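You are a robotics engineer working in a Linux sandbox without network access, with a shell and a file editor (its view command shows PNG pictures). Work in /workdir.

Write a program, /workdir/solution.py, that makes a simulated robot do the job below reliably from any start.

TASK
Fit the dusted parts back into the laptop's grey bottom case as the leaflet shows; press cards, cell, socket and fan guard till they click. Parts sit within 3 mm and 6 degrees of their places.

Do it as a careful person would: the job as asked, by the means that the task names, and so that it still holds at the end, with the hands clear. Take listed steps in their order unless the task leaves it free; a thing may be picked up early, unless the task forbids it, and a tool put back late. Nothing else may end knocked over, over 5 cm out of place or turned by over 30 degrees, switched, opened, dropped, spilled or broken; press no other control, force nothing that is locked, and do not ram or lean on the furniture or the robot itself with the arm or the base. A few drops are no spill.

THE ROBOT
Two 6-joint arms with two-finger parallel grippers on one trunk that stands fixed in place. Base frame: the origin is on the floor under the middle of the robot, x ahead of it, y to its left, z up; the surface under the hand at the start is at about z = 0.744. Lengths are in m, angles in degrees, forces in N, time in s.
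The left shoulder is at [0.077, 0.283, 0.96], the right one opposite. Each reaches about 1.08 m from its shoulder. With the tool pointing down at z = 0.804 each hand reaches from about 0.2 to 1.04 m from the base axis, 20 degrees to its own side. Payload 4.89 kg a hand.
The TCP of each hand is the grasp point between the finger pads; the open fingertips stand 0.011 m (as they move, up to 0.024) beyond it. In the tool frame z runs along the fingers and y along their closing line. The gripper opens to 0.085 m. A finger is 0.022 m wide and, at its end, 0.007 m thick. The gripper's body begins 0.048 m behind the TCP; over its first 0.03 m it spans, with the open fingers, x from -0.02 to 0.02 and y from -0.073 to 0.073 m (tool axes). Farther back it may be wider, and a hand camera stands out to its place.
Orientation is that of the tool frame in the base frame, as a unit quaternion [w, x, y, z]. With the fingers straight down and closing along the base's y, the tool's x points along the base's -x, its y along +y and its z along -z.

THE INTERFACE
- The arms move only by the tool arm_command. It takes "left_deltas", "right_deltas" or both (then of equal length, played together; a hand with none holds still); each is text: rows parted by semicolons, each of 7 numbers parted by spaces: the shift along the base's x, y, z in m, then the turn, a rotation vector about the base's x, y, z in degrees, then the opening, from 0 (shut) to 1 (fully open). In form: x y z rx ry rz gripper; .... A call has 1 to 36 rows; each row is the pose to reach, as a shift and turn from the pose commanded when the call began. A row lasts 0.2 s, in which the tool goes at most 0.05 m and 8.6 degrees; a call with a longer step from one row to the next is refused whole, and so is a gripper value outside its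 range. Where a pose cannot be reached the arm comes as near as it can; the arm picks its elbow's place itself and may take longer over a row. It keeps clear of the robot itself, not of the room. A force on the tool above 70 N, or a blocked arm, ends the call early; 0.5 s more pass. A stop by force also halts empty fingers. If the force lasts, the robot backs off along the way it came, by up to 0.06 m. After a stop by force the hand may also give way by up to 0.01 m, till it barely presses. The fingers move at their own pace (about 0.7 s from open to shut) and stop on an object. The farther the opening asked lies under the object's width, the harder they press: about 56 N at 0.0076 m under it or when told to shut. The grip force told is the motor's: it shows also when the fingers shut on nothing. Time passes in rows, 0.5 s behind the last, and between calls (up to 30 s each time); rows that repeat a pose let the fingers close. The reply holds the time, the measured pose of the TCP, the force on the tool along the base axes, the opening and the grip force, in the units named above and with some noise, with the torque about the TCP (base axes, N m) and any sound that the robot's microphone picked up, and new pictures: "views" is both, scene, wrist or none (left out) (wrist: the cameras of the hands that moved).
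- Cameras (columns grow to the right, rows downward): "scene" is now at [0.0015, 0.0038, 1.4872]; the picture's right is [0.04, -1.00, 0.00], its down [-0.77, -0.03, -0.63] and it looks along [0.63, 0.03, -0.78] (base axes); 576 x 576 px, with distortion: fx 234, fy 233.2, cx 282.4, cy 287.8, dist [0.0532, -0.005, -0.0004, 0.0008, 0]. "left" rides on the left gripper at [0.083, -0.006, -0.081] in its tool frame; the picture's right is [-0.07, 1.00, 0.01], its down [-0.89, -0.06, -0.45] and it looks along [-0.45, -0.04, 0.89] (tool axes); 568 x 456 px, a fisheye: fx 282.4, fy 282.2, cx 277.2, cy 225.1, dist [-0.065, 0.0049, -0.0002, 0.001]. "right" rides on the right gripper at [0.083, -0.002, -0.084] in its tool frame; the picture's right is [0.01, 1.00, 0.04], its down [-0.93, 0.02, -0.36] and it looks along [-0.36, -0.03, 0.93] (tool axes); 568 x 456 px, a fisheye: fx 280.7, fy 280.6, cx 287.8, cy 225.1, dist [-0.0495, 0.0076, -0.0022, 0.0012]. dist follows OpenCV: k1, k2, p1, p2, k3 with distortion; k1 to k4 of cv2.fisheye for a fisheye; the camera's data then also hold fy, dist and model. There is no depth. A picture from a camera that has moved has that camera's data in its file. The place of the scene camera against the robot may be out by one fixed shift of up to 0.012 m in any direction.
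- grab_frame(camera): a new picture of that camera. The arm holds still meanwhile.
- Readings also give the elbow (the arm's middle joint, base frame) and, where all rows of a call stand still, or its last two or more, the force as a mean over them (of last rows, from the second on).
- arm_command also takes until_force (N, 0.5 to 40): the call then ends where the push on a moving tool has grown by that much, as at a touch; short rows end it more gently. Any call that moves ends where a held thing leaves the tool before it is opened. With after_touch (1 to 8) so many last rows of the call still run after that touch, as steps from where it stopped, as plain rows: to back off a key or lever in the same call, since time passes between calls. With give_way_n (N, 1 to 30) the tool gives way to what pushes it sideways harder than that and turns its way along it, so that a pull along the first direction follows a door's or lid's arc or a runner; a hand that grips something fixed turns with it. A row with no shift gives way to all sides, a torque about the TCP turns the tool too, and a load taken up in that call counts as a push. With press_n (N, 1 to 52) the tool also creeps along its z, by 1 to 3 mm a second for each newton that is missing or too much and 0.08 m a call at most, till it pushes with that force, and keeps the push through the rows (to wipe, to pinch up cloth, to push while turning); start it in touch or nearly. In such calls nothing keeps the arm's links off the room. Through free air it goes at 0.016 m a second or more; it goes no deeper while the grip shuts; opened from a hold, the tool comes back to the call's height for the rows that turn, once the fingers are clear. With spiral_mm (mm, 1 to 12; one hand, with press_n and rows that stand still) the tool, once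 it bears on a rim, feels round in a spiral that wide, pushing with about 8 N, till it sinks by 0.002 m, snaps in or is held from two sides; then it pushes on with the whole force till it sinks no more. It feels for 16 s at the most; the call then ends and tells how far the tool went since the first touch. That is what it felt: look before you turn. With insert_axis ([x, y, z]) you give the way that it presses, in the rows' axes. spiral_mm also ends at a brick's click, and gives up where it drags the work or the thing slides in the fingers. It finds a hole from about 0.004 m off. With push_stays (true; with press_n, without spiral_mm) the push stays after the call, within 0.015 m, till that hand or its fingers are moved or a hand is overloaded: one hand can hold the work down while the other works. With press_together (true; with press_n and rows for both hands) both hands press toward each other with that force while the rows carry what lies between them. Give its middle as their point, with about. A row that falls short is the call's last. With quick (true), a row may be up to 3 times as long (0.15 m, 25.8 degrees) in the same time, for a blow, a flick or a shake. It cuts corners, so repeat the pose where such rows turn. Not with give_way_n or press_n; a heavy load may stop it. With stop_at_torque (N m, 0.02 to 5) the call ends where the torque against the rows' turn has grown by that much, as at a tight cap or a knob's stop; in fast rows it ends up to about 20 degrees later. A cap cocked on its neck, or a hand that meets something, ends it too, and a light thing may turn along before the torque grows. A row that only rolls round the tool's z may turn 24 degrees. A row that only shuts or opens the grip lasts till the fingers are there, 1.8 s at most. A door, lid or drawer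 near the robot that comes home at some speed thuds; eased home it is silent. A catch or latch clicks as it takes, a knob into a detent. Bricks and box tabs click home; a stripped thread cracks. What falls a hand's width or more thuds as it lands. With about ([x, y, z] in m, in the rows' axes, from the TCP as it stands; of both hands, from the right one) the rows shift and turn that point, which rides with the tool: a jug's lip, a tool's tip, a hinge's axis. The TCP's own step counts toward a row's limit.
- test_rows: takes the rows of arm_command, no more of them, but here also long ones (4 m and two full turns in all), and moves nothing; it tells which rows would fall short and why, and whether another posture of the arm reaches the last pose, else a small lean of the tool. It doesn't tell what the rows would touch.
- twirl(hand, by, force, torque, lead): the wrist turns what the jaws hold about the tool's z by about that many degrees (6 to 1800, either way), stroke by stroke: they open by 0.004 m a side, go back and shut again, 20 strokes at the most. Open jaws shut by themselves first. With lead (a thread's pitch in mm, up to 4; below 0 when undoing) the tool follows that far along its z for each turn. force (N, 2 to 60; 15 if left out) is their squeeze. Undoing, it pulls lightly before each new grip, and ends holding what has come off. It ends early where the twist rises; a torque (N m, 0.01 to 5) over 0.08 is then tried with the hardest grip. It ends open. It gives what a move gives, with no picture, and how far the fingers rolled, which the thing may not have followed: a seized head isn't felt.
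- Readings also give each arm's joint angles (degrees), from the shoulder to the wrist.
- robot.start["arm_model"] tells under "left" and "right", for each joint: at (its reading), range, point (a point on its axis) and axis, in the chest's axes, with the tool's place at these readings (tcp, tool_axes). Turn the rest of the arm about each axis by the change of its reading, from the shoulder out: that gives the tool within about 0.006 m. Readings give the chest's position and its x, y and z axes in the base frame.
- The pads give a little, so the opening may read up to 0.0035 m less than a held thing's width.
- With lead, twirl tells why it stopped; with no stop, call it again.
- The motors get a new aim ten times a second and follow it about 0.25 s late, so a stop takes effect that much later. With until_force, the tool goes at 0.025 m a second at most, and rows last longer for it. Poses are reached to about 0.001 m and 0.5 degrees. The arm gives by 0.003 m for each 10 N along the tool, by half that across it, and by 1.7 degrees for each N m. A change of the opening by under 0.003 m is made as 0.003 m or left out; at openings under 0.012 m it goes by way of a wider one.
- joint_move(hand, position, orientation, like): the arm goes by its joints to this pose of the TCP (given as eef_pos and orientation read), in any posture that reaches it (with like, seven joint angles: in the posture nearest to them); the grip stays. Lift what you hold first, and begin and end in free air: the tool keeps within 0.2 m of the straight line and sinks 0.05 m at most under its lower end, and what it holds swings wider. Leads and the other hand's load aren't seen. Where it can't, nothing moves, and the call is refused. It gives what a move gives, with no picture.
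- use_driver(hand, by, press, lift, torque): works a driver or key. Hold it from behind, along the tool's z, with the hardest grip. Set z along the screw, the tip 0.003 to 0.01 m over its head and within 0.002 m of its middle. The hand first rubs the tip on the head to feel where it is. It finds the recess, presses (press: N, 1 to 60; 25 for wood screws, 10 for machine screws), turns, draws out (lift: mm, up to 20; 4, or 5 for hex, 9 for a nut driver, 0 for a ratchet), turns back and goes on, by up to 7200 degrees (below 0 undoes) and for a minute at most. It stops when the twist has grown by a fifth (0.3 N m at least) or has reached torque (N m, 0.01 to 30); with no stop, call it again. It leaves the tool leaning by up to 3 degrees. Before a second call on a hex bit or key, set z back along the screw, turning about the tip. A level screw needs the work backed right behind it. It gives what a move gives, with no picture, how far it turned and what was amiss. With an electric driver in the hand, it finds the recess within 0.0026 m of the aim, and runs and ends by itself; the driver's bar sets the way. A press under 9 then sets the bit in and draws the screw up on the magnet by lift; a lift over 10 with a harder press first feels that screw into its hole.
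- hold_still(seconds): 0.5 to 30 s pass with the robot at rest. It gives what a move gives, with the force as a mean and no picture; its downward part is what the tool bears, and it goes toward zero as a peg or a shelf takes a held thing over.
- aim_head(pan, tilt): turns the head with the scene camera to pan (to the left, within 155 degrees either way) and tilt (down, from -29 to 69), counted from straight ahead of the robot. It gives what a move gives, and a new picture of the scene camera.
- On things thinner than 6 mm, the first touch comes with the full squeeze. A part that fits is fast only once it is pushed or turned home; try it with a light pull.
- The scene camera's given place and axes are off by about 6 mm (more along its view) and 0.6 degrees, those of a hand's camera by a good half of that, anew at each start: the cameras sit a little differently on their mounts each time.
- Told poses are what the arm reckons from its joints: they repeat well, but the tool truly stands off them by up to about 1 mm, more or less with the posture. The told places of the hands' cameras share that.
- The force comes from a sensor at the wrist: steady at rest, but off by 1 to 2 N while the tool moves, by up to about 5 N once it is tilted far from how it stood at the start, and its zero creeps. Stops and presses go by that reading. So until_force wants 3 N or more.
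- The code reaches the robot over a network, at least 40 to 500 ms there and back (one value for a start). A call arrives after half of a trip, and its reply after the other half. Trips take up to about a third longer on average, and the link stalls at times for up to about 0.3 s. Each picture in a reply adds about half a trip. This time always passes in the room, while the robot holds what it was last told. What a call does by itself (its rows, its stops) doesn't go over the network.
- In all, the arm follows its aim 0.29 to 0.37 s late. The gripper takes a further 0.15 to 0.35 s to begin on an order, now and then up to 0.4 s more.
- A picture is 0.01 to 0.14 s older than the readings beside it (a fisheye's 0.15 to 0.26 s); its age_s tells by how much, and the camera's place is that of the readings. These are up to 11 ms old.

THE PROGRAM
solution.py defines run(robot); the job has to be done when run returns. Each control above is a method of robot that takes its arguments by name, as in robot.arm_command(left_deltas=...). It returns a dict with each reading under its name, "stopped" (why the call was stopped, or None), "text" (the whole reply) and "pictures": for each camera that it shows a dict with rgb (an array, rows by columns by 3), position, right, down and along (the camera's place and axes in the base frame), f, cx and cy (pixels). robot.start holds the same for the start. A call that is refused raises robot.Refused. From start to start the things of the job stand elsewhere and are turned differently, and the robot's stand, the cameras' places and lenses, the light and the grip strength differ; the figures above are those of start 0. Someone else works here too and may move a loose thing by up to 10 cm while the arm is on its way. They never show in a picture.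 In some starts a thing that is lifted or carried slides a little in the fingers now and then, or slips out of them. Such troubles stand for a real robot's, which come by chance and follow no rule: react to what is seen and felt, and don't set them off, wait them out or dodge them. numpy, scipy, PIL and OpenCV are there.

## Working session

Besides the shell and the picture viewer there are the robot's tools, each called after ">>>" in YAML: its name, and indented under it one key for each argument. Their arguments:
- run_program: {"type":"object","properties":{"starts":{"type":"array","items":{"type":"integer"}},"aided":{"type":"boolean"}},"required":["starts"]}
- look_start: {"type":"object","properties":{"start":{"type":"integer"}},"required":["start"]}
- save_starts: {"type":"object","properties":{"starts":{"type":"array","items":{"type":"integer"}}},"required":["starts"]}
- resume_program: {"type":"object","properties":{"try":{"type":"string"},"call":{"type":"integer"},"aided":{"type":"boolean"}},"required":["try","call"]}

Start 0 reads:
time_s: 0.0
left_eef_pos: [0.6004, 0.353, 1.0402]
left_orientation: [-0.001, 0.0, 1.0, 0.0]
left_wrist_force: [0.0, 0.0, 0.0]
left_torque: [0.0, 0.0, 0.0]
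left_gripper_width: 0.0851
left_finger_force: 0.1
left_joint angles: [-7.2, 6.7, 0.0, 98.1, 104.6, 90.0, -7.1]
left_elbow: [0.1101, 0.4192, 1.3819]
right_eef_pos: [0.613, -0.1612, 1.0731]
right_orientation: [0.0, 0.0, 1.0, 0.0]
right_wrist_force: [0.0, 0.0, 0.0]
right_torque: [0.0, 0.0, 0.0]
right_gripper_width: 0.0851
right_finger_force: 0.1
right_joint angles: [12.4, 14.7, 0.0, 83.6, 98.2, 90.0, 12.4]
right_elbow: [0.164, -0.39, 1.371]
chest position: [-0.0, 0.0001, 0.9599]
chest axes: [[1.0, 0.0001, 0.0], [-0.0001, 1.0, 0.0], [0.0, 0.0, 1.0]]
head pan, tilt: [2.5, 50.8]
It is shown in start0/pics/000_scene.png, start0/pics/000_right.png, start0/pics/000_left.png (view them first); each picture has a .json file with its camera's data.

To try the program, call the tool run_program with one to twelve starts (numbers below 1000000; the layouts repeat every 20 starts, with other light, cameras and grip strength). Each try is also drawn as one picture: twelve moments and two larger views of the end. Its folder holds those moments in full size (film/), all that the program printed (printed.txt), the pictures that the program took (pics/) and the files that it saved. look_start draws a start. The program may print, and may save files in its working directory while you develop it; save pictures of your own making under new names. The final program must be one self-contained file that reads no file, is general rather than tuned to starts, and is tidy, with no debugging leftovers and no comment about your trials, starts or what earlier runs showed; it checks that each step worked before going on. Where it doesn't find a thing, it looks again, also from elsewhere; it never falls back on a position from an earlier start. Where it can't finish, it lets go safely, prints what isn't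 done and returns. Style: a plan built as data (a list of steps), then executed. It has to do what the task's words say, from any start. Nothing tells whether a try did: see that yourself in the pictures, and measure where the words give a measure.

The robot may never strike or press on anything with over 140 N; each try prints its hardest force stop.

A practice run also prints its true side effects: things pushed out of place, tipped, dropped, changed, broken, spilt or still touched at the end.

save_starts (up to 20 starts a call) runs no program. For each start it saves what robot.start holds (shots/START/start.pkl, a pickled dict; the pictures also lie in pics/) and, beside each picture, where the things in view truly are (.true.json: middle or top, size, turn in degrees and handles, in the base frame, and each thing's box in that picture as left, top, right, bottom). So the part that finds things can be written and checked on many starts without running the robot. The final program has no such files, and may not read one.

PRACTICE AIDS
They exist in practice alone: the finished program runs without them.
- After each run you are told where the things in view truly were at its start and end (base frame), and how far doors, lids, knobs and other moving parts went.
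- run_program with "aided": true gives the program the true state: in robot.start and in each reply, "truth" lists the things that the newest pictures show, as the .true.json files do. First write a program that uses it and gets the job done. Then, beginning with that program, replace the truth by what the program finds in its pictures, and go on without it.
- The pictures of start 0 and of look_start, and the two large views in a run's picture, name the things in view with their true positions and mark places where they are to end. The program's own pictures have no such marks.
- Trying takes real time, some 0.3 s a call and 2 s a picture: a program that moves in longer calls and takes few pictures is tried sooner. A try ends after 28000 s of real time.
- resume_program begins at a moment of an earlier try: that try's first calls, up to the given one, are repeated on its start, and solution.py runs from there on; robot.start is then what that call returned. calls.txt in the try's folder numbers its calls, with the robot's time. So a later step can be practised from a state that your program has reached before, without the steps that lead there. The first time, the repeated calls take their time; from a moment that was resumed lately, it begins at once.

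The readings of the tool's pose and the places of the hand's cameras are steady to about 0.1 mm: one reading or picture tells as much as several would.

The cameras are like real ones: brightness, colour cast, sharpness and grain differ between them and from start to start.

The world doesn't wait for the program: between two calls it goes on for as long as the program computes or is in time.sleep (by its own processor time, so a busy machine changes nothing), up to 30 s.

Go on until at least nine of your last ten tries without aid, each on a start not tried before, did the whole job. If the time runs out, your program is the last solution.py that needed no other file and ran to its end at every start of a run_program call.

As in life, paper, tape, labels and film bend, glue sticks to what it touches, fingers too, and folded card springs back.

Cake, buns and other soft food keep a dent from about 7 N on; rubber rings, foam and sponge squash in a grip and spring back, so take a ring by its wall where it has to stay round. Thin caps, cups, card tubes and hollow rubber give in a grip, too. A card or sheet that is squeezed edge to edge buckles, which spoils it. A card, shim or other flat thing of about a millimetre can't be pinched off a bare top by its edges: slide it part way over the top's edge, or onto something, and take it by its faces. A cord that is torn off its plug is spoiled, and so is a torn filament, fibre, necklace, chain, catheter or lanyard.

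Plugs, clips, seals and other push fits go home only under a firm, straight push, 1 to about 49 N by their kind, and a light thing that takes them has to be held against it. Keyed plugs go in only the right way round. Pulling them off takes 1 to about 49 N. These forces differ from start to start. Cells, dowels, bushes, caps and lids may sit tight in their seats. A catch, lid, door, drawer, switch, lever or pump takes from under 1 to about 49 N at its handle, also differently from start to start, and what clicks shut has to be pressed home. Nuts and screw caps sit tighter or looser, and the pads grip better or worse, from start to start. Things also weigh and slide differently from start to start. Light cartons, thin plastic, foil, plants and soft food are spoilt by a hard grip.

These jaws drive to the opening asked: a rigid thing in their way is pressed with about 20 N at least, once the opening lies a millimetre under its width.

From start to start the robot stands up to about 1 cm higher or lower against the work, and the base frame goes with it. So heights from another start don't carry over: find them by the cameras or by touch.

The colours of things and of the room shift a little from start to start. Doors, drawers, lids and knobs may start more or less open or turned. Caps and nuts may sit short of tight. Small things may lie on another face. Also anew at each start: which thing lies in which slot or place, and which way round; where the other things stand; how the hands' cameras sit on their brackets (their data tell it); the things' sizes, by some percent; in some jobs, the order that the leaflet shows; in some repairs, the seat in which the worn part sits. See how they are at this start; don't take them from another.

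```bash
cd /workdir && ls -laR . | head -50 && cat start0/pics/*.json && nproc && free -g && python3 -c "import sys, numpy, scipy, cv2; print(sys.version, numpy.__version__, scipy.__version__, cv2.__version__)"
```

```text
.:
total 16
drwxr-xr-x  4 agent agent 4096 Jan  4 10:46 .
drwxr-xr-x 22 root  root  4096 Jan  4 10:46 ..
drwxr-xr-x  2 agent agent 4096 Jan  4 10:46 pics
drwxr-xr-x  3 agent agent 4096 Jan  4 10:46 start0

./pics:
total 8
drwxr-xr-x 2 agent agent 4096 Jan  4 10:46 .
drwxr-xr-x 4 agent agent 4096 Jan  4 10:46 ..

./start0:
total 12
drwxr-xr-x 3 agent agent 4096 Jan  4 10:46 .
drwxr-xr-x 4 agent agent 4096 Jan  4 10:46 ..
drwxr-xr-x 2 agent agent 4096 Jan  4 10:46 pics

./start0/pics:
total 1240
drwxr-xr-x 2 agent agent   4096 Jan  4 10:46 .
drwxr-xr-x 3 agent agent   4096 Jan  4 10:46 ..
-rw-r--r-- 1 agent agent    274 Jan  1  1970 000_left.json
-rw-r--r-- 1 agent agent 338717 Jan  1  1970 000_left.png
-rw-r--r-- 1 agent agent    276 Jan  1  1970 000_right.json
-rw-r--r-- 1 agent agent 419964 Jan  1  1970 000_right.png
-rw-r--r-- 1 agent agent    275 Jan  1  1970 000_scene.json
-rw-r--r-- 1 agent agent 484813 Jan  1  1970 000_scene.png
{"position": [0.5159, 0.3471, 1.1215], "right": [0.0668, 0.9978, -0.0066], "down": [0.893, -0.0569, 0.4464], "along": [0.4451, -0.0357, -0.8948], "f": 282.4, "cx": 277.2, "cy": 225.1, "fy": 282.2, "dist": [-0.065, 0.0049, -0.0002, 0.001], "model": "fisheye", "age_s": 0.182}{"position": [0.5292, -0.1623, 1.1571], "right": [-0.008, 0.9993, -0.0374], "down": [0.9341, 0.0209, 0.3565], "along": [0.3571, -0.032, -0.9335], "f": 280.7, "cx": 287.8, "cy": 225.1, "fy": 280.6, "dist": [-0.0495, 0.0076, -0.0022, 0.0012], "model": "fisheye", "age_s": 0.214}{"position": [0.0015, 0.0038, 1.4872], "right": [0.0437, -0.999, 0.0], "down":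 [-0.7744, -0.0339, -0.6318], "along": [0.6312, 0.0276, -0.7752], "f": 234.0, "cx": 282.4, "cy": 287.8, "fy": 233.2, "dist": [0.0532, -0.005, -0.0004, 0.0008, 0], "model": "radial", "age_s": 0.018}2
               total        used        free      shared  buff/cache   available
Mem:               3           0           3           0           0           3
Swap:              0           0           0
3.13.15 (main, Aug  5 2026, 12:25:43) [GCC 15.3.0] 2.3.5 1.16.1 4.12.0
```

View /workdir/start0/pics/000_scene.png

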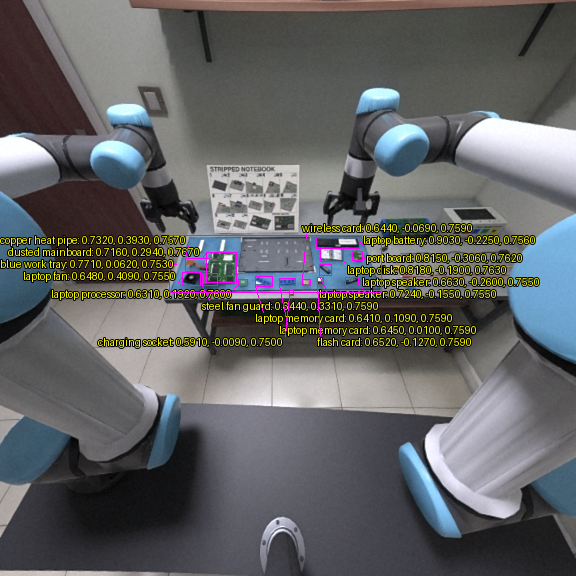

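View /workdir/start0/pics/000_right.png

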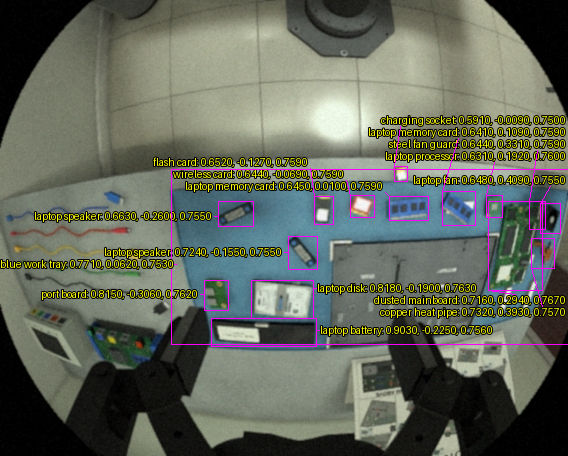

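View /workdir/start0/pics/000_left.png

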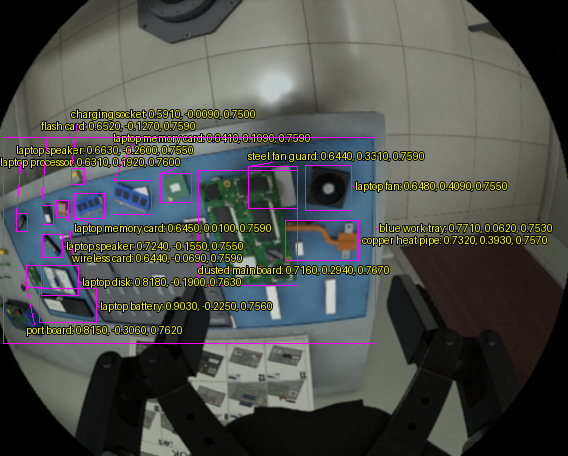

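>>> save_starts:
  starts: [0,1,2,3,4,5,6,7,8,9]

```text
shots/0: start.pkl, pics/000_scene.true.json, pics/000_right.true.json, pics/000_left.true.json
shots/1: start.pkl, pics/000_scene.true.json, pics/000_right.true.json, pics/000_left.true.json
shots/2: start.pkl, pics/000_scene.true.json, pics/000_right.true.json, pics/000_left.true.json
shots/3: start.pkl, pics/000_scene.true.json, pics/000_right.true.json, pics/000_left.true.json
shots/4: start.pkl, pics/000_scene.true.json, pics/000_right.true.json, pics/000_left.true.json
shots/5: start.pkl, pics/000_scene.true.json, pics/000_right.true.json, pics/000_left.true.json
shots/6: start.pkl, pics/000_scene.true.json, pics/000_right.true.json, pics/000_left.true.json
shots/7: start.pkl, pics/000_scene.true.json, pics/000_right.true.json, pics/000_left.true.json
shots/8: start.pkl, pics/000_scene.true.json, pics/000_right.true.json, pics/000_left.true.json
shots/9: start.pkl, pics/000_scene.true.json, pics/000_right.true.json, pics/000_left.true.json
```

>>> look_start:
  start: 1

```text
time_s: 0.0
left_eef_pos: [0.5345, 0.1683, 0.9859]
left_orientation: [0.0, 0.0, 1.0, 0.0]
left_wrist_force: [0.0, 0.0, 0.0]
left_torque: [0.0, 0.0, 0.0]
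left_gripper_width: 0.0853
left_finger_force: 0.0
left_joint angles: [13.5, 8.0, 0.0, 105.0, 113.0, 90.0, 13.4]
left_elbow: [0.116, 0.3991, 1.381]
right_eef_pos: [0.5329, -0.2983, 1.0598]
right_orientation: [0.001, 0.0, 1.0, 0.0]
right_wrist_force: [0.0, 0.0, 0.0]
right_torque: [0.0, 0.0, 0.0]
right_gripper_width: 0.0853
right_finger_force: 0.1
right_joint angles: [-1.5, -1.9, 0.0, 104.1, 102.3, 90.0, -1.5]
right_elbow: [0.0459, -0.413, 1.3849]
chest position: [-0.0002, 0.0002, 0.9599]
chest axes: [[1.0, 0.0, 0.0], [0.0, 1.0, 0.0], [0.0, 0.0, 1.0]]
head pan, tilt: [-0.1, 48.8]
pictures: runs/002_start1/pics/000_scene.png, runs/002_start1/pics/000_right.png, runs/002_start1/pics/000_left.png
```

```bash
cd /workdir && ls -R shots/0 runs; cat shots/0/pics/000_scene.true.json | python3 -c "
import json,sys
d=json.load(sys.stdin)
print(type(d))
for t in (d if isinstance(d,list) else d.items()): print(t)
"; python3 -c "
import pickle
d=pickle.load(open('shots/0/start.pkl','rb'))
for k,v in d.items():
    if k=='pictures':
        for c,p in v.items(): print(c,{a:(b if a!='rgb' else b.shape) for a,b in p.items()})
    else: print(k,v)
"
```

```text
runs:
002_start1

runs/002_start1:
pics

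runs/002_start1/pics:
000_left.json
000_left.png
000_right.json
000_right.png
000_scene.json
000_scene.png

shots/0:
pics
start.pkl

shots/0/pics:
000_left.json
000_left.png
000_left.true.json
000_right.json
000_right.png
000_right.true.json
000_scene.json
000_scene.png
000_scene.true.json
<class 'dict'>
('time_s', 0.0)
('things', [{'name': 'dusted mainboard', 'centre': [0.716, 0.294, 0.767], 'size': [0.19, 0.11, 0.015], 'yaw': -172.0, 'tilt': 6, 'foot_top_z': [0.75, 0.784], 'box': [206, 252, 236, 282]}, {'name': 'laptop processor', 'centre': [0.631, 0.192, 0.76], 'size': [0.035, 0.035, 0.004], 'yaw': 100.0, 'tilt': 0, 'foot_top_z': [0.758, 0.762], 'box': [238, 279, 247, 285]}, {'name': 'copper heat pipe', 'centre': [0.732, 0.393, 0.757], 'size': [0.125, 0.064, 0.014], 'yaw': 87.0, 'tilt': 0, 'foot_top_z': [0.75, 0.763], 'box': [185, 258, 209, 271]}, {'name': 'laptop fan', 'centre': [0.648, 0.409, 0.755], 'size': [0.054, 0.054, 0.01], 'yaw': 168.0, 'tilt': 0, 'foot_top_z': [0.75, 0.76], 'box': [182, 272, 200, 285]}, {'name': 'laptop battery', 'centre': [0.903, -0.225, 0.756], 'size': [0.2, 0.054, 0.012], 'yaw': 92.0, 'tilt': 0, 'foot_top_z': [0.75, 0.762], 'box': [316, 237, 359, 248]}, {'name': 'laptop disk', 'centre': [0.818, -0.19, 0.763], 'size': [0.1, 0.07, 0.019], 'yaw': 85.0, 'tilt': 0, 'foot_top_z': [0.754, 0.773], 'box': [320, 248, 343, 261]}, {'name': 'laptop speaker', 'centre': [0.724, -0.155, 0.755], 'size': [0.056, 0.016, 0.011], 'yaw': -141.0, 'tilt': 0, 'foot_top_z': [0.75, 0.761], 'box': [319, 264, 331, 275]}, {'name': 'laptop speaker', 'centre': [0.663, -0.26, 0.755], 'size': [0.056, 0.016, 0.011], 'yaw': -64.0, 'tilt': 0, 'foot_top_z': [0.75, 0.761], 'box': [345, 277, 358, 285]}, {'name': 'port board', 'centre': [0.815, -0.306, 0.762], 'size': [0.036, 0.062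, 0.009], 'yaw': -87.0, 'tilt': 0, 'foot_top_z': [0.758, 0.767], 'box': [352, 251, 362, 260]}, {'name': 'steel fan guard', 'centre': [0.644, 0.331, 0.759], 'size': [0.058, 0.058, 0.005], 'yaw': 98.0, 'tilt': 0, 'foot_top_z': [0.757, 0.762], 'box': [202, 273, 217, 285]}, {'name': 'laptop memory card', 'centre': [0.641, 0.109, 0.759], 'size': [0.068, 0.03, 0.003], 'yaw': 64.0, 'tilt': 0, 'foot_top_z': [0.758, 0.761], 'box': [255, 276, 272, 286]}, {'name': 'laptop memory card', 'centre': [0.645, 0.01, 0.759], 'size': [0.068, 0.03, 0.003], 'yaw': 99.0, 'tilt': 0, 'foot_top_z': [0.758, 0.761], 'box': [279, 278, 295, 285]}, {'name': 'wireless card', 'centre': [0.644, -0.069, 0.759], 'size': [0.03, 0.027, 0.003], 'yaw': 73.0, 'tilt': 0, 'foot_top_z': [0.758, 0.761], 'box': [302, 279, 310, 285]}, {'name': 'flash card', 'centre': [0.652, -0.127, 0.759], 'size': [0.022, 0.042, 0.003], 'yaw': -93.0, 'tilt': 0, 'foot_top_z': [0.758, 0.761], 'box': [317, 277, 323, 285]}, {'name': 'charging socket', 'centre': [0.591, -0.009, 0.75], 'size': [0.018, 0.014, 0.012], 'yaw': 18.0, 'tilt': 0, 'foot_top_z': [0.744, 0.756], 'box': [289, 290, 293, 295]}, {'name': 'blue work tray', 'centre': [0.771, 0.062, 0.753], 'size': [0.85, 0.34, 0.018], 'yaw': -87.0, 'tilt': 0, 'foot_top_z': [0.744, 0.762], 'box': [169, 235, 381, 292]}])
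stopped None
text time_s: 0.0
left_eef_pos: [0.6004, 0.353, 1.0402]
left_orientation: [-0.001, 0.0, 1.0, 0.0]
left_wrist_force: [0.0, 0.0, 0.0]
left_torque: [0.0, 0.0, 0.0]
left_gripper_width: 0.0851
left_finger_force: 0.1
left_joint angles: [-7.2, 6.7, 0.0, 98.1, 104.6, 90.0, -7.1]
left_elbow: [0.1101, 0.4192, 1.3819]
right_eef_pos: [0.613, -0.1612, 1.0731]
right_orientation: [0.0, 0.0, 1.0, 0.0]
right_wrist_force: [0.0, 0.0, 0.0]
right_torque: [0.0, 0.0, 0.0]
right_gripper_width: 0.0851
right_finger_force: 0.1
right_joint angles: [12.4, 14.7, 0.0, 83.6, 98.2, 90.0, 12.4]
right_elbow: [0.164, -0.39, 1.371]
chest position: [-0.0, 0.0001, 0.9599]
chest axes: [[1.0, 0.0001, 0.0], [-0.0001, 1.0, 0.0], [0.0, 0.0, 1.0]]
head pan, tilt: [2.5, 50.8]
time_s 0.0
left_eef_pos [0.6004, 0.353, 1.0402]
left_orientation [-0.001, 0.0, 1.0, 0.0]
left_wrist_force [0.0, 0.0, 0.0]
left_torque [0.0, 0.0, 0.0]
left_gripper_width 0.0851
left_finger_force 0.1
left_joint angles [-7.2, 6.7, 0.0, 98.1, 104.6, 90.0, -7.1]
left_elbow [0.1101, 0.4192, 1.3819]
right_eef_pos [0.613, -0.1612, 1.0731]
right_orientation [0.0, 0.0, 1.0, 0.0]
right_wrist_force [0.0, 0.0, 0.0]
right_torque [0.0, 0.0, 0.0]
right_gripper_width 0.0851
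right_finger_force 0.1
right_joint angles [12.4, 14.7, 0.0, 83.6, 98.2, 90.0, 12.4]
right_elbow [0.164, -0.39, 1.371]
chest position [-0.0, 0.0001, 0.9599]
chest axes [[1.0, 0.0001, 0.0], [-0.0001, 1.0, 0.0], [0.0, 0.0, 1.0]]
head pan, tilt [2.5, 50.8]
scene {'position': array([0.0015, 0.0038, 1.4872]), 'right': array([ 0.0437, -0.999 ,  0.    ]), 'down': array([-0.7744, -0.0339, -0.6318]), 'along': array([ 0.6312,  0.0276, -0.7752]), 'f': 234.0, 'cx': 282.4, 'cy': 287.8, 'fy': 233.2, 'dist': array([ 0.0532, -0.005 , -0.0004,  0.0008,  0.    ]), 'model': 'radial', 'age_s': 0.018, 'rgb': (576, 576, 3)}
right {'position': array([ 0.5292, -0.1623,  1.1571]), 'right': array([-0.008 ,  0.9993, -0.0374]), 'down': array([0.9341, 0.0209, 0.3565]), 'along': array([ 0.3571, -0.032 , -0.9335]), 'f': 280.7, 'cx': 287.8, 'cy': 225.1, 'fy': 280.6, 'dist': array([-0.0495,  0.0076, -0.0022,  0.0012]), 'model': 'fisheye', 'age_s': 0.214, 'rgb': (456, 568, 3)}
left {'position': array([0.5159, 0.3471, 1.1215]), 'right': array([ 0.0668,  0.9978, -0.0066]), 'down': array([ 0.893 , -0.0569,  0.4464]), 'along': array([ 0.4451, -0.0357, -0.8948]), 'f': 282.4, 'cx': 277.2, 'cy': 225.1, 'fy': 282.2, 'dist': array([-0.065 ,  0.0049, -0.0002,  0.001 ]), 'model': 'fisheye', 'age_s': 0.182, 'rgb': (456, 568, 3)}
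arm_model {'left': {'at': [-7.16, 6.66, 0.0, 98.05, 104.59, 90.01, -7.14], 'range': [[-170.0, 170.0], [-95.0, 112.0], [0.0, 0.0], [2.0, 164.0], [-66.0, 273.0], [-170.0, 170.0], [-175.0, 175.0]], 'point': [[0.06, 0.42, 0.0], [0.0772, 0.2831, 0.0], [0.0772, 0.2831, 0.0], [0.1098, 0.4192, 0.4221], [0.486, 0.4665, 0.3226], [0.5018, 0.3405, 0.3226], [0.6008, 0.3529, 0.2224]], 'axis': [[0.0, 0.0, -1.0], [-0.1247, 0.9922, 0.0], [0.0, 0.0, 0.0], [-0.1247, 0.9922, 0.0], [0.1247, -0.9922, 0.0], [0.9922, 0.1247, -0.0022], [0.0022, 0.0001, 1.0]], 'slides': [False, False, False, False, False, False, False], 'tcp': [0.6005, 0.3529, 0.0803], 'tool_axes': [[-1.0, -0.0003, 0.0022], [-0.0003, 1.0, -0.0001], [-0.0022, -0.0001, -1.0]]}, 'right': {'at': [12.4, 14.66, 0.0, 83.56, 98.25, 90.01, 12.39], 'range': [[-170.0, 170.0], [-95.0, 112.0], [0.0, 0.0], [2.0, 164.0], [-66.0, 273.0], [-170.0, 170.0], [-175.0, 175.0]], 'point': [[0.06, -0.42, 0.0], [0.0304, -0.2852, 0.0], [0.0304, -0.2852, 0.0], [0.1635, -0.3901, 0.4112], [0.5424, -0.3068, 0.3552], [0.5152, -0.1827, 0.3552], [0.6129, -0.1612, 0.2552]], 'axis': [[0.0, 0.0, 1.0], [-0.2148, 0.9767, 0.0], [0.0, 0.0, 0.0], [-0.2148, 0.9767, 0.0], [0.2148, -0.9767, 0.0], [-0.9767, -0.2148, -0.0006], [0.0007, 0.0, -1.0]], 'slides': [False, False, False, False, False, False, False], 'tcp': [0.613, -0.1612, 0.1132], 'tool_axes': [[-1.0, -0.0002, -0.0007], [-0.0002, 1.0, 0.0], [0.0007, 0.0, -1.0]]}}
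```

View /workdir/runs/002_start1/pics/000_scene.png

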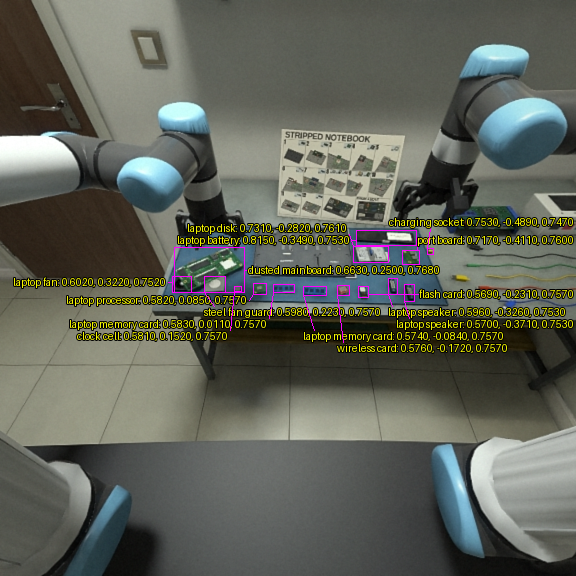

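View /workdir/runs/002_start1/pics/000_left.png

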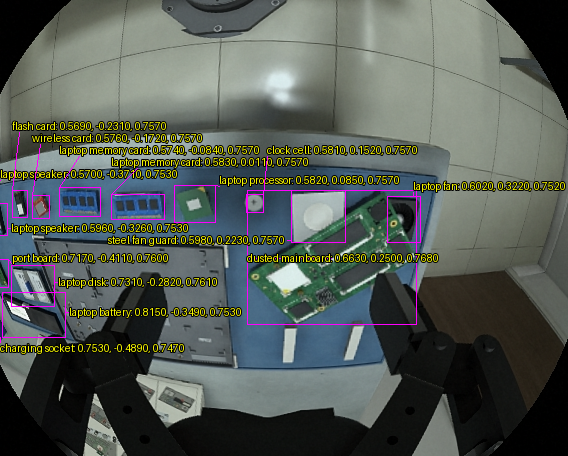

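>>> save_starts:
  starts: [10,11,12,13,14,15,16,17,18,19]

```text
shots/10: start.pkl, pics/000_scene.true.json, pics/000_right.true.json, pics/000_left.true.json
shots/11: start.pkl, pics/000_scene.true.json, pics/000_right.true.json, pics/000_left.true.json
shots/12: start.pkl, pics/000_scene.true.json, pics/000_right.true.json, pics/000_left.true.json
shots/13: start.pkl, pics/000_scene.true.json, pics/000_right.true.json, pics/000_left.true.json
shots/14: start.pkl, pics/000_scene.true.json, pics/000_right.true.json, pics/000_left.true.json
shots/15: start.pkl, pics/000_scene.true.json, pics/000_right.true.json, pics/000_left.true.json
shots/16: start.pkl, pics/000_scene.true.json, pics/000_right.true.json, pics/000_left.true.json
shots/17: start.pkl, pics/000_scene.true.json, pics/000_right.true.json, pics/000_left.true.json
shots/18: start.pkl, pics/000_scene.true.json, pics/000_right.true.json, pics/000_left.true.json
shots/19: start.pkl, pics/000_scene.true.json, pics/000_right.true.json, pics/000_left.true.json
```

```bash
cd /workdir && cat > lst.py <<'E'
import json,sys,numpy as np,glob
for s in sys.argv[1:]:
    seen={}
    for c in ['scene','left','right']:
        d=json.load(open(f'shots/{s}/pics/000_{c}.true.json'))
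        for k in d:
            if k not in('time_s','things'): print('KEY',k,d[k])
        for t in d['things']:
            seen[(t['name'],tuple(t.get('centre',t.get('top',[]))))]=t
    print('== start',s)
    tray=[t for t in seen.values() if 'tray' in t['name']]
    for k,t in sorted(seen.items()):
        ex={a:b for a,b in t.items() if a not in('name','box','centre','size','yaw','tilt','foot_top_z')}
        rel=''
        if tray:
            T=tray[0];a=np.radians(T['yaw']);d=np.array(t['centre'][:2])-T['centre'][:2]
            rel='rel %.3f %.3f yaw %.0f z %.3f'%(d[0]*np.cos(a)+d[1]*np.sin(a),-d[0]*np.sin(a)+d[1]*np.cos(a),(t['yaw']-T['yaw']+180)%360-180,t['foot_top_z'][0]-T['foot_top_z'][0])
        print('%-20s'%t['name'],t['centre'],t['size'],t['yaw'],t['tilt'],t['foot_top_z'],rel,ex or '')
E
python3 lst.py 0 1 2 3 4 5
```

```text
== start 0
blue work tray       [0.771, 0.062, 0.753] [0.85, 0.34, 0.018] -87.0 0 [0.744, 0.762] rel 0.000 0.000 yaw 0 z 0.000 
charging socket      [0.591, -0.009, 0.75] [0.018, 0.014, 0.012] 18.0 0 [0.744, 0.756] rel 0.061 -0.183 yaw 105 z 0.000 
copper heat pipe     [0.732, 0.393, 0.757] [0.125, 0.064, 0.014] 87.0 0 [0.75, 0.763] rel -0.333 -0.022 yaw 174 z 0.006 
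dusted mainboard     [0.716, 0.294, 0.767] [0.19, 0.11, 0.015] -172.0 6 [0.75, 0.784] rel -0.235 -0.043 yaw -85 z 0.006 
flash card           [0.652, -0.127, 0.759] [0.022, 0.042, 0.003] -93.0 0 [0.758, 0.761] rel 0.183 -0.129 yaw -6 z 0.014 
laptop battery       [0.903, -0.225, 0.756] [0.2, 0.054, 0.012] 92.0 0 [0.75, 0.762] rel 0.294 0.117 yaw 179 z 0.006 
laptop disk          [0.818, -0.19, 0.763] [0.1, 0.07, 0.019] 85.0 0 [0.754, 0.773] rel 0.254 0.034 yaw 172 z 0.010 
laptop fan           [0.648, 0.409, 0.755] [0.054, 0.054, 0.01] 168.0 0 [0.75, 0.76] rel -0.353 -0.105 yaw -105 z 0.006 
laptop memory card   [0.641, 0.109, 0.759] [0.068, 0.03, 0.003] 64.0 0 [0.758, 0.761] rel -0.054 -0.127 yaw 151 z 0.014 
laptop memory card   [0.645, 0.01, 0.759] [0.068, 0.03, 0.003] 99.0 0 [0.758, 0.761] rel 0.045 -0.129 yaw -174 z 0.014 
laptop processor     [0.631, 0.192, 0.76] [0.035, 0.035, 0.004] 100.0 0 [0.758, 0.762] rel -0.137 -0.133 yaw -173 z 0.014 
laptop speaker       [0.663, -0.26, 0.755] [0.056, 0.016, 0.011] -64.0 0 [0.75, 0.761] rel 0.316 -0.125 yaw 23 z 0.006 
laptop speaker       [0.724, -0.155, 0.755] [0.056, 0.016, 0.011] -141.0 0 [0.75, 0.761] rel 0.214 -0.058 yaw -54 z 0.006 
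port board           [0.815, -0.306, 0.762] [0.036, 0.062, 0.009] -87.0 0 [0.758, 0.767] rel 0.370 0.025 yaw 0 z 0.014 
steel fan guard      [0.644, 0.331, 0.759] [0.058, 0.058, 0.005] 98.0 0 [0.757, 0.762] rel -0.275 -0.113 yaw -175 z 0.013 
wireless card        [0.644, -0.069, 0.759] [0.03, 0.027, 0.003] 73.0 0 [0.758, 0.761] rel 0.124 -0.134 yaw 160 z 0.014 
== start 1
charging socket      [0.753, -0.489, 0.747] [0.018, 0.014, 0.012] -2.0 0 [0.741, 0.753]  
clock cell           [0.581, 0.152, 0.757] [0.02, 0.02, 0.003] 90.0 0 [0.755, 0.758]  
copper heat pipe     [0.674, 0.262, 0.753] [0.125, 0.064, 0.014] 90.0 3 [0.744, 0.761]  
dusted mainboard     [0.663, 0.25, 0.768] [0.19, 0.11, 0.015] 126.0 3 [0.755, 0.78]  
flash card           [0.569, -0.231, 0.757] [0.022, 0.042, 0.003] -88.0 0 [0.755, 0.758]  
laptop battery       [0.815, -0.349, 0.753] [0.2, 0.054, 0.012] 85.0 0 [0.747, 0.759]  
laptop disk          [0.731, -0.282, 0.761] [0.1, 0.07, 0.019] -88.0 0 [0.751, 0.77]  
laptop fan           [0.602, 0.322, 0.752] [0.054, 0.054, 0.01] -91.0 0 [0.747, 0.757]  
laptop memory card   [0.574, -0.084, 0.757] [0.068, 0.03, 0.003] 86.0 0 [0.755, 0.758]  
laptop memory card   [0.583, 0.011, 0.757] [0.068, 0.03, 0.003] 90.0 0 [0.755, 0.758]  
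laptop processor     [0.582, 0.085, 0.757] [0.035, 0.035, 0.004] -75.0 0 [0.755, 0.759]  
laptop speaker       [0.57, -0.371, 0.753] [0.056, 0.016, 0.011] -3.0 0 [0.747, 0.758]  
laptop speaker       [0.596, -0.326, 0.753] [0.056, 0.016, 0.011] -5.0 0 [0.747, 0.758]  
port board           [0.717, -0.411, 0.76] [0.036, 0.062, 0.009] -86.0 0 [0.755, 0.764]  
steel fan guard      [0.598, 0.223, 0.757] [0.058, 0.058, 0.005] -85.0 0 [0.754, 0.759]  
wireless card        [0.576, -0.172, 0.757] [0.03, 0.027, 0.003] -71.0 0 [0.755, 0.758]  
== start 2
charging socket      [0.701, -0.355, 0.745] [0.018, 0.014, 0.012] -154.0 0 [0.739, 0.751]  
clock cell           [0.673, 0.231, 0.749] [0.02, 0.02, 0.003] 79.0 0 [0.747, 0.75]  
copper heat pipe     [0.77, 0.346, 0.746] [0.125, 0.064, 0.014] -80.0 0 [0.739, 0.753]  
dusted mainboard     [0.777, 0.366, 0.76] [0.19, 0.11, 0.015] -152.0 0 [0.753, 0.768]  
flash card           [0.674, -0.155, 0.749] [0.022, 0.042, 0.003] -79.0 0 [0.747, 0.75]  
laptop battery       [0.935, -0.288, 0.745] [0.2, 0.054, 0.012] 93.0 0 [0.739, 0.751]  
laptop disk          [0.777, -0.211, 0.751] [0.1, 0.07, 0.019] 112.0 3 [0.739, 0.763]  
laptop fan           [0.688, 0.41, 0.744] [0.054, 0.054, 0.01] -140.0 0 [0.739, 0.749]  
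laptop memory card   [0.67, -0.007, 0.749] [0.068, 0.03, 0.003] -125.0 0 [0.747, 0.75]  
laptop memory card   [0.674, 0.096, 0.749] [0.068, 0.03, 0.003] -75.0 0 [0.747, 0.75]  
laptop processor     [0.674, 0.169, 0.749] [0.035, 0.035, 0.004] 109.0 0 [0.747, 0.751]  
laptop speaker       [0.67, -0.26, 0.745] [0.056, 0.016, 0.011] -35.0 0 [0.739, 0.75]  
laptop speaker       [0.754, -0.354, 0.745] [0.056, 0.016, 0.011] 126.0 0 [0.739, 0.75]  
port board           [0.828, -0.349, 0.752] [0.036, 0.062, 0.009] -8.0 0 [0.747, 0.757]  
steel fan guard      [0.694, 0.308, 0.749] [0.058, 0.058, 0.005] 82.0 0 [0.746, 0.751]  
wireless card        [0.679, -0.088, 0.749] [0.03, 0.027, 0.003] 78.0 0 [0.747, 0.75]  
== start 3
charging socket      [0.648, -0.531, 0.752] [0.018, 0.014, 0.012] 94.0 0 [0.746, 0.758]  
clock cell           [0.664, 0.008, 0.756] [0.02, 0.02, 0.003] 82.0 0 [0.754, 0.757]  
copper heat pipe     [0.773, 0.12, 0.753] [0.125, 0.064, 0.014] -90.0 0 [0.746, 0.76]  
dusted mainboard     [0.764, 0.004, 0.767] [0.19, 0.11, 0.015] 84.0 1 [0.757, 0.776]  
flash card           [0.639, -0.377, 0.756] [0.022, 0.042, 0.003] -75.0 0 [0.754, 0.757]  
laptop battery       [0.875, -0.516, 0.752] [0.2, 0.054, 0.012] 85.0 0 [0.746, 0.758]  
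laptop disk          [0.793, -0.472, 0.76] [0.1, 0.07, 0.019] 89.0 0 [0.75, 0.769]  
laptop fan           [0.701, 0.191, 0.751] [0.054, 0.054, 0.01] -85.0 0 [0.746, 0.756]  
laptop memory card   [0.654, -0.235, 0.756] [0.068, 0.03, 0.003] 78.0 0 [0.754, 0.757]  
laptop memory card   [0.658, -0.137, 0.756] [0.068, 0.03, 0.003] 119.0 0 [0.754, 0.757]  
laptop processor     [0.655, -0.051, 0.756] [0.035, 0.035, 0.004] -105.0 0 [0.754, 0.758]  
laptop speaker       [0.677, -0.563, 0.752] [0.056, 0.016, 0.011] 3.0 0 [0.746, 0.757]  
laptop speaker       [0.709, -0.419, 0.752] [0.056, 0.016, 0.011] 127.0 0 [0.746, 0.757]  
port board           [0.766, -0.592, 0.758] [0.036, 0.062, 0.009] 25.0 7 [0.749, 0.767]  
steel fan guard      [0.687, 0.078, 0.756] [0.058, 0.058, 0.005] 79.0 0 [0.753, 0.758]  
wireless card        [0.642, -0.311, 0.756] [0.03, 0.027, 0.003] -85.0 0 [0.754, 0.757]  
== start 4
charging socket      [0.634, -0.248, 0.76] [0.018, 0.014, 0.012] 134.0 0 [0.754, 0.766]  
clock cell           [0.61, 0.215, 0.763] [0.02, 0.02, 0.003] -108.0 0 [0.762, 0.765]  
copper heat pipe     [0.711, 0.331, 0.761] [0.125, 0.064, 0.014] -88.0 0 [0.754, 0.768]  
dusted mainboard     [0.855, 0.288, 0.773] [0.19, 0.11, 0.015] 135.0 0 [0.766, 0.781]  
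flash card           [0.619, -0.165, 0.763] [0.022, 0.042, 0.003] 90.0 0 [0.762, 0.765]  
laptop battery       [0.886, -0.295, 0.76] [0.2, 0.054, 0.012] 88.0 0 [0.754, 0.766]  
laptop disk          [0.773, -0.268, 0.767] [0.1, 0.07, 0.019] 96.0 0 [0.758, 0.777]  
laptop fan           [0.622, 0.401, 0.759] [0.054, 0.054, 0.01] -163.0 0 [0.754, 0.764]  
laptop memory card   [0.611, 0.077, 0.763] [0.068, 0.03, 0.003] 101.0 0 [0.762, 0.765]  
laptop memory card   [0.621, -0.024, 0.763] [0.068, 0.03, 0.003] 88.0 0 [0.762, 0.765]  
laptop processor     [0.607, 0.157, 0.764] [0.035, 0.035, 0.004] 91.0 0 [0.762, 0.766]  
laptop speaker       [0.63, -0.342, 0.759] [0.056, 0.016, 0.011] -85.0 0 [0.754, 0.765]  
laptop speaker       [0.668, -0.192, 0.759] [0.056, 0.016, 0.011] 91.0 0 [0.754, 0.765]  
port board           [0.781, -0.358, 0.767] [0.036, 0.062, 0.009] 100.0 0 [0.762, 0.771]  
steel fan guard      [0.625, 0.292, 0.763] [0.058, 0.058, 0.005] -81.0 0 [0.761, 0.766]  
wireless card        [0.62, -0.102, 0.763] [0.03, 0.027, 0.003] -107.0 0 [0.762, 0.765]  
== start 5
charging socket      [0.706, -0.346, 0.755] [0.018, 0.014, 0.012] 167.0 0 [0.749, 0.761]  
clock cell           [0.692, 0.131, 0.758] [0.02, 0.02, 0.003] -99.0 0 [0.757, 0.76]  
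copper heat pipe     [0.791, 0.23, 0.756] [0.125, 0.064, 0.014] 77.0 0 [0.749, 0.762]  
dusted mainboard     [0.955, 0.2, 0.768] [0.19, 0.11, 0.015] 136.0 4 [0.754, 0.783]  
flash card           [0.723, -0.247, 0.758] [0.022, 0.042, 0.003] -57.0 0 [0.757, 0.76]  
laptop battery       [0.967, -0.342, 0.755] [0.2, 0.054, 0.012] 110.0 0 [0.749, 0.761]  
laptop disk          [0.851, -0.31, 0.762] [0.1, 0.07, 0.019] 97.0 6 [0.749, 0.776]  
laptop fan           [0.696, 0.293, 0.754] [0.054, 0.054, 0.01] 154.0 0 [0.749, 0.759]  
laptop memory card   [0.701, -0.007, 0.758] [0.068, 0.03, 0.003] 83.0 0 [0.757, 0.76]  
laptop memory card   [0.707, -0.11, 0.758] [0.068, 0.03, 0.003] 84.0 0 [0.757, 0.76]  
laptop processor     [0.699, 0.074, 0.759] [0.035, 0.035, 0.004] 93.0 0 [0.757, 0.761]  
laptop speaker       [0.731, -0.443, 0.754] [0.056, 0.016, 0.011] 45.0 0 [0.749, 0.76]  
laptop speaker       [0.8, -0.393, 0.754] [0.056, 0.016, 0.011] 122.0 0 [0.749, 0.76]  
port board           [0.883, -0.45, 0.76] [0.036, 0.062, 0.009] 138.0 7 [0.751, 0.769]  
steel fan guard      [0.702, 0.208, 0.758] [0.058, 0.058, 0.005] 94.0 0 [0.756, 0.761]  
wireless card        [0.718, -0.187, 0.758] [0.03, 0.027, 0.003] 85.0 0 [0.757, 0.76]  
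```

```bash
mkdir -p /workdir/dev && cd /workdir/dev && cat > base0.py <<'E'
import numpy as np, cv2, pickle, json, os, sys, time
from scipy.spatial.transform import Rotation as Rot

DOWN = np.array([[-1., 0, 0], [0, 1, 0], [0, 0, -1]])
def rz(a): return Rot.from_euler('z', a, degrees=True).as_matrix()
def ry(a): return Rot.from_euler('y', a, degrees=True).as_matrix()
def rx(a): return Rot.from_euler('x', a, degrees=True).as_matrix()
def qmat(q): return Rot.from_quat([q[1], q[2], q[3], q[0]]).as_matrix()

class Arm:
    def __init__(s, robot, side):
        s.robot, s.side = robot, side
        s.take(robot.start)
        s.cp, s.cR, s.g = s.p.copy(), s.R.copy(), min(1, s.w / 0.085)
    def take(s, r):
        s.r = r
        s.p = np.array(r[s.side + '_eef_pos']); s.R = qmat(r[s.side + '_orientation'])
        s.w = r[s.side + '_gripper_width']; s.f = np.array(r[s.side + '_wrist_force'])
    def go(s, p=None, R=None, g=None, step=0.045, hold=0, views='none', **kw):
        p = s.cp if p is None else np.array(p, float); R = s.cR if R is None else R
        g = s.g if g is None else g
        d = p - s.cp; rv = Rot.from_matrix(R @ s.cR.T).as_rotvec(degrees=True)
        n = int(max(1, np.ceil(np.linalg.norm(d) / step), np.ceil(np.linalg.norm(rv) / 8.0)))
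        rows = [np.r_[d * k / n, rv * k / n, g] for k in range(1, n + 1)]
        rows += [rows[-1]] * hold
        txt = '; '.join(' '.join('%.5f' % v for v in r) for r in rows)
        r = s.robot.arm_command(**{s.side + '_deltas': txt}, views=views, **kw)
        s.take(r); s.g = g
        s.cp, s.cR = p.copy(), R.copy()
        if r['stopped']:
            print('STOPPED', r['stopped'])
            s.cp, s.cR = s.p.copy(), s.R.copy()
        return r
    def snap(s):
        return s.robot.grab_frame(camera=s.side)
E
cat > ex1.py <<'E'
def run(robot):
    print(os.getcwd(), os.listdir('.'))
    print([a for a in dir(robot) if not a.startswith('_')])
    for t in robot.start.get('truth', []): print(t)
    L, R = Arm(robot, 'left'), Arm(robot, 'right')
    R.go([0.55, -0.4, 1.05])
    r = L.go([0.80, 0.18, 1.0], ry(-50) @ DOWN); print(r['text'])
    r = L.snap(); print(r['text']); print(r.keys())
    for y in (0.30, 0.18, 0.06):
        for z in (0.98, 0.86):
            r = L.go([0.87, y, z], ry(-50) @ DOWN, until_force=5); print(r['text'])
            r = L.snap()
    L.go([0.75, 0.1, 0.95], DOWN)
    for x, y in ((0.83, 0.35), (0.68, 0.35), (0.68, 0.2), (0.68, 0.05), (0.83, 0.15), (0.83, 0.0)):
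        r = L.go([x, y, 0.86], DOWN)
        r = L.snap()
        print(r.get('truth'))
    L.go([0.6, 0.4, 1.0], DOWN)
    for x, y in ((0.68, -0.1), (0.68, -0.25), (0.83, -0.25), (0.83, 0.07)):
        r = R.go([x, y, 0.86], DOWN)
        r = R.snap()
        print(r.get('truth'))
E
cat base0.py ex1.py > ../solution.py; cd ..; python3 - <<'E'
import numpy as np,json,cv2
c=json.load(open('shots/0/pics/000_scene.json'))
K=np.array([[c['f'],0,c['cx']],[0,c['fy'],c['cy']],[0,0,1]])
R=np.array([c['right'],c['down'],c['along']]).T
for uv in [(214,232),(299,230),(207,165),(300,165)]:
    n=cv2.undistortPoints(np.array([[uv]],float),K,np.array(c['dist']))[0,0]
    d=R@np.r_[n,1];p=np.array(c['position'])
    print(uv,p+d*(0.744-p[2])/d[2], p+d*(1.0-p[0])/d[0], p+d*(1.1-p[0])/d[0])
E
```

```text
(214, 232) [0.95552567 0.39103835 0.744     ] [1.         0.40909045 0.70935385] [1.1        0.44968038 0.63145238]
(299, 230) [ 0.99226677 -0.03770285  0.744     ] [ 1.         -0.03802679  0.73819911] [ 1.1        -0.04221575  0.6631865 ]
(207, 165) [1.68678829 0.60232894 0.744     ] [1.         0.35841657 1.04686869] [1.1        0.3939315  1.00276941]
(300, 165) [ 1.72274048 -0.04377567  0.744     ] [ 1.         -0.02379888  1.05606605] [ 1.1        -0.02656291  1.01288789]
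```

>>> run_program:
  starts: [0]
  aided: true

```text
start 0: the program ran to its end; ended at 69 s after 37 calls; force stops 0; side effects: none; picture: runs/004_start0/film.png
truly, at the start (base frame, m): dusted mainboard middle [0.716, 0.294, 0.767], turned -172.0 degrees; laptop processor middle [0.631, 0.192, 0.76], turned 100.0 degrees; copper heat pipe middle [0.732, 0.393, 0.757], turned 87.0 degrees; laptop fan middle [0.648, 0.409, 0.755], turned 168.0 degrees; laptop battery middle [0.903, -0.225, 0.756], turned 92.0 degrees; laptop disk middle [0.818, -0.19, 0.763], turned 85.0 degrees; laptop speaker middle [0.724, -0.155, 0.755], turned -141.0 degrees; laptop speaker middle [0.663, -0.26, 0.755], turned -64.0 degrees; port board middle [0.815, -0.306, 0.762], turned -87.0 degrees; steel fan guard middle [0.644, 0.331, 0.759], turned 98.0 degrees; laptop memory card middle [0.641, 0.109, 0.759], turned 64.0 degrees; laptop memory card middle [0.645, 0.01, 0.759], turned 99.0 degrees; wireless card middle [0.644, -0.069, 0.759], turned 73.0 degrees; flash card middle [0.652, -0.127, 0.759], turned -93.0 degrees; charging socket middle [0.591, -0.009, 0.75], turned 18.0 degrees; blue work tray middle [0.771, 0.062, 0.753], turned -87.0 degrees
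truly, at the end (base frame, m): dusted mainboard middle [0.716, 0.294, 0.767], turned -172.0 degrees; laptop processor middle [0.631, 0.192, 0.76], turned 100.0 degrees; copper heat pipe middle [0.732, 0.393, 0.757], turned 87.0 degrees; laptop fan middle [0.648, 0.409, 0.755], turned 168.0 degrees; laptop battery middle [0.903, -0.225, 0.756], turned 92.0 degrees; laptop disk middle [0.818, -0.19, 0.763], turned 85.0 degrees; laptop speaker middle [0.724, -0.155, 0.755], turned -141.0 degrees; laptop speaker middle [0.663, -0.26, 0.755], turned -64.0 degrees; port board middle [0.815, -0.306, 0.762], turned -87.0 degrees; steel fan guard middle [0.644, 0.331, 0.759], turned 98.0 degrees; laptop memory card middle [0.641, 0.109, 0.759], turned 64.0 degrees; laptop memory card middle [0.645, 0.01, 0.759], turned 99.0 degrees; wireless card middle [0.644, -0.069, 0.759], turned 73.0 degrees; flash card middle [0.652, -0.127, 0.759], turned -93.0 degrees; clock cell middle [0.632, 0.255, 0.76], turned 79.0 degrees; charging socket middle [0.591, -0.009, 0.75], turned 18.0 degrees
0, 'foot_top_z': [0.744, 0.756]}, {'name': 'black plug', 'centre': [0.873, -0.441, 0.749], 'size': [0.02, 0.01, 0.049], 'yaw': 36.0, 'tilt': 90, 'foot_top_z': [0.744, 0.754]}]
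[{'name': 'dusted mainboard', 'centre': [0.716, 0.294, 0.767], 'size': [0.19, 0.11, 0.015], 'yaw': -172.0, 'tilt': 6, 'foot_top_z': [0.75, 0.784]}, {'name': 'laptop processor', 'centre': [0.631, 0.192, 0.76], 'size': [0.035, 0.035, 0.004], 'yaw': 100.0, 'tilt': 0, 'foot_top_z': [0.758, 0.762]}, {'name': 'copper heat pipe', 'centre': [0.732, 0.393, 0.757], 'size': [0.125, 0.064, 0.014], 'yaw': 87.0, 'tilt': 0, 'foot_top_z': [0.75, 0.763]}, {'name': 'laptop fan', 'centre': [0.648, 0.409, 0.755], 'size': [0.054, 0.054, 0.01], 'yaw': 168.0, 'tilt': 0, 'foot_top_z': [0.75, 0.76]}, {'name': 'laptop battery', 'centre': [0.903, -0.225, 0.756], 'size': [0.2, 0.054, 0.012], 'yaw': 92.0, 'tilt': 0, 'foot_top_z': [0.75, 0.762]}, {'name': 'laptop disk', 'centre': [0.818, -0.19, 0.763], 'size': [0.1, 0.07, 0.019], 'yaw': 85.0, 'tilt': 0, 'foot_top_z': [0.754, 0.773]}, {'name': 'laptop speaker', 'centre': [0.724, -0.155, 0.755], 'size': [0.056, 0.016, 0.011], 'yaw': -141.0, 'tilt': 0, 'foot_top_z': [0.75, 0.761]}, {'name': 'laptop speaker', 'centre': [0.663, -0.26, 0.755], 'size': [0.056, 0.016, 0.011], 'yaw': -64.0, 'tilt': 0, 'foot_top_z': [0.75, 0.761]}, {'name': 'port board', 'centre': [0.815, -0.306, 0.762], 'size': [0.036, 0.062, 0.009], 'yaw': -87.0, 'tilt': 0, 'foot_top_z': [0.758, 0.767]}, {'name': 'steel fan guard', 'centre': [0.644, 0.331, 0.759], 'size': [0.058, 0.058, 0.005], 'yaw': 98.0, 'tilt': 0, 'foot_top_z': [0.757, 0.762]}, {'name': 'laptop memory card', 'centre': [0.641, 0.109, 0.759], 'size': [0.068, 0.03, 0.003], 'yaw': 64.0, 'tilt': 0, 'foot_top_z': [0.758, 0.761]}, {'name': 'laptop memory card', 'centre': [0.645, 0.01, 0.759], 'size': [0.068, 0.03, 0.003], 'yaw': 99.0, 'tilt': 0, 'foot_top_z': [0.758, 0.761]}, {'name': 'wireless card', 'centre': [0.644, -0.069,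 0.759], 'size': [0.03, 0.027, 0.003], 'yaw': 73.0, 'tilt': 0, 'foot_top_z': [0.758, 0.761]}, {'name': 'flash card', 'centre': [0.652, -0.127, 0.759], 'size': [0.022, 0.042, 0.003], 'yaw': -93.0, 'tilt': 0, 'foot_top_z': [0.758, 0.761]}, {'name': 'clock cell', 'centre': [0.632, 0.255, 0.76], 'size': [0.02, 0.02, 0.003], 'yaw': 79.0, 'tilt': 6, 'foot_top_z': [0.757, 0.763]}, {'name': 'charging socket', 'centre': [0.591, -0.009, 0.75], 'size': [0.018, 0.014, 0.012], 'yaw': 18.0, 'tilt': 0, 'foot_top_z': [0.744, 0.756]}]
```

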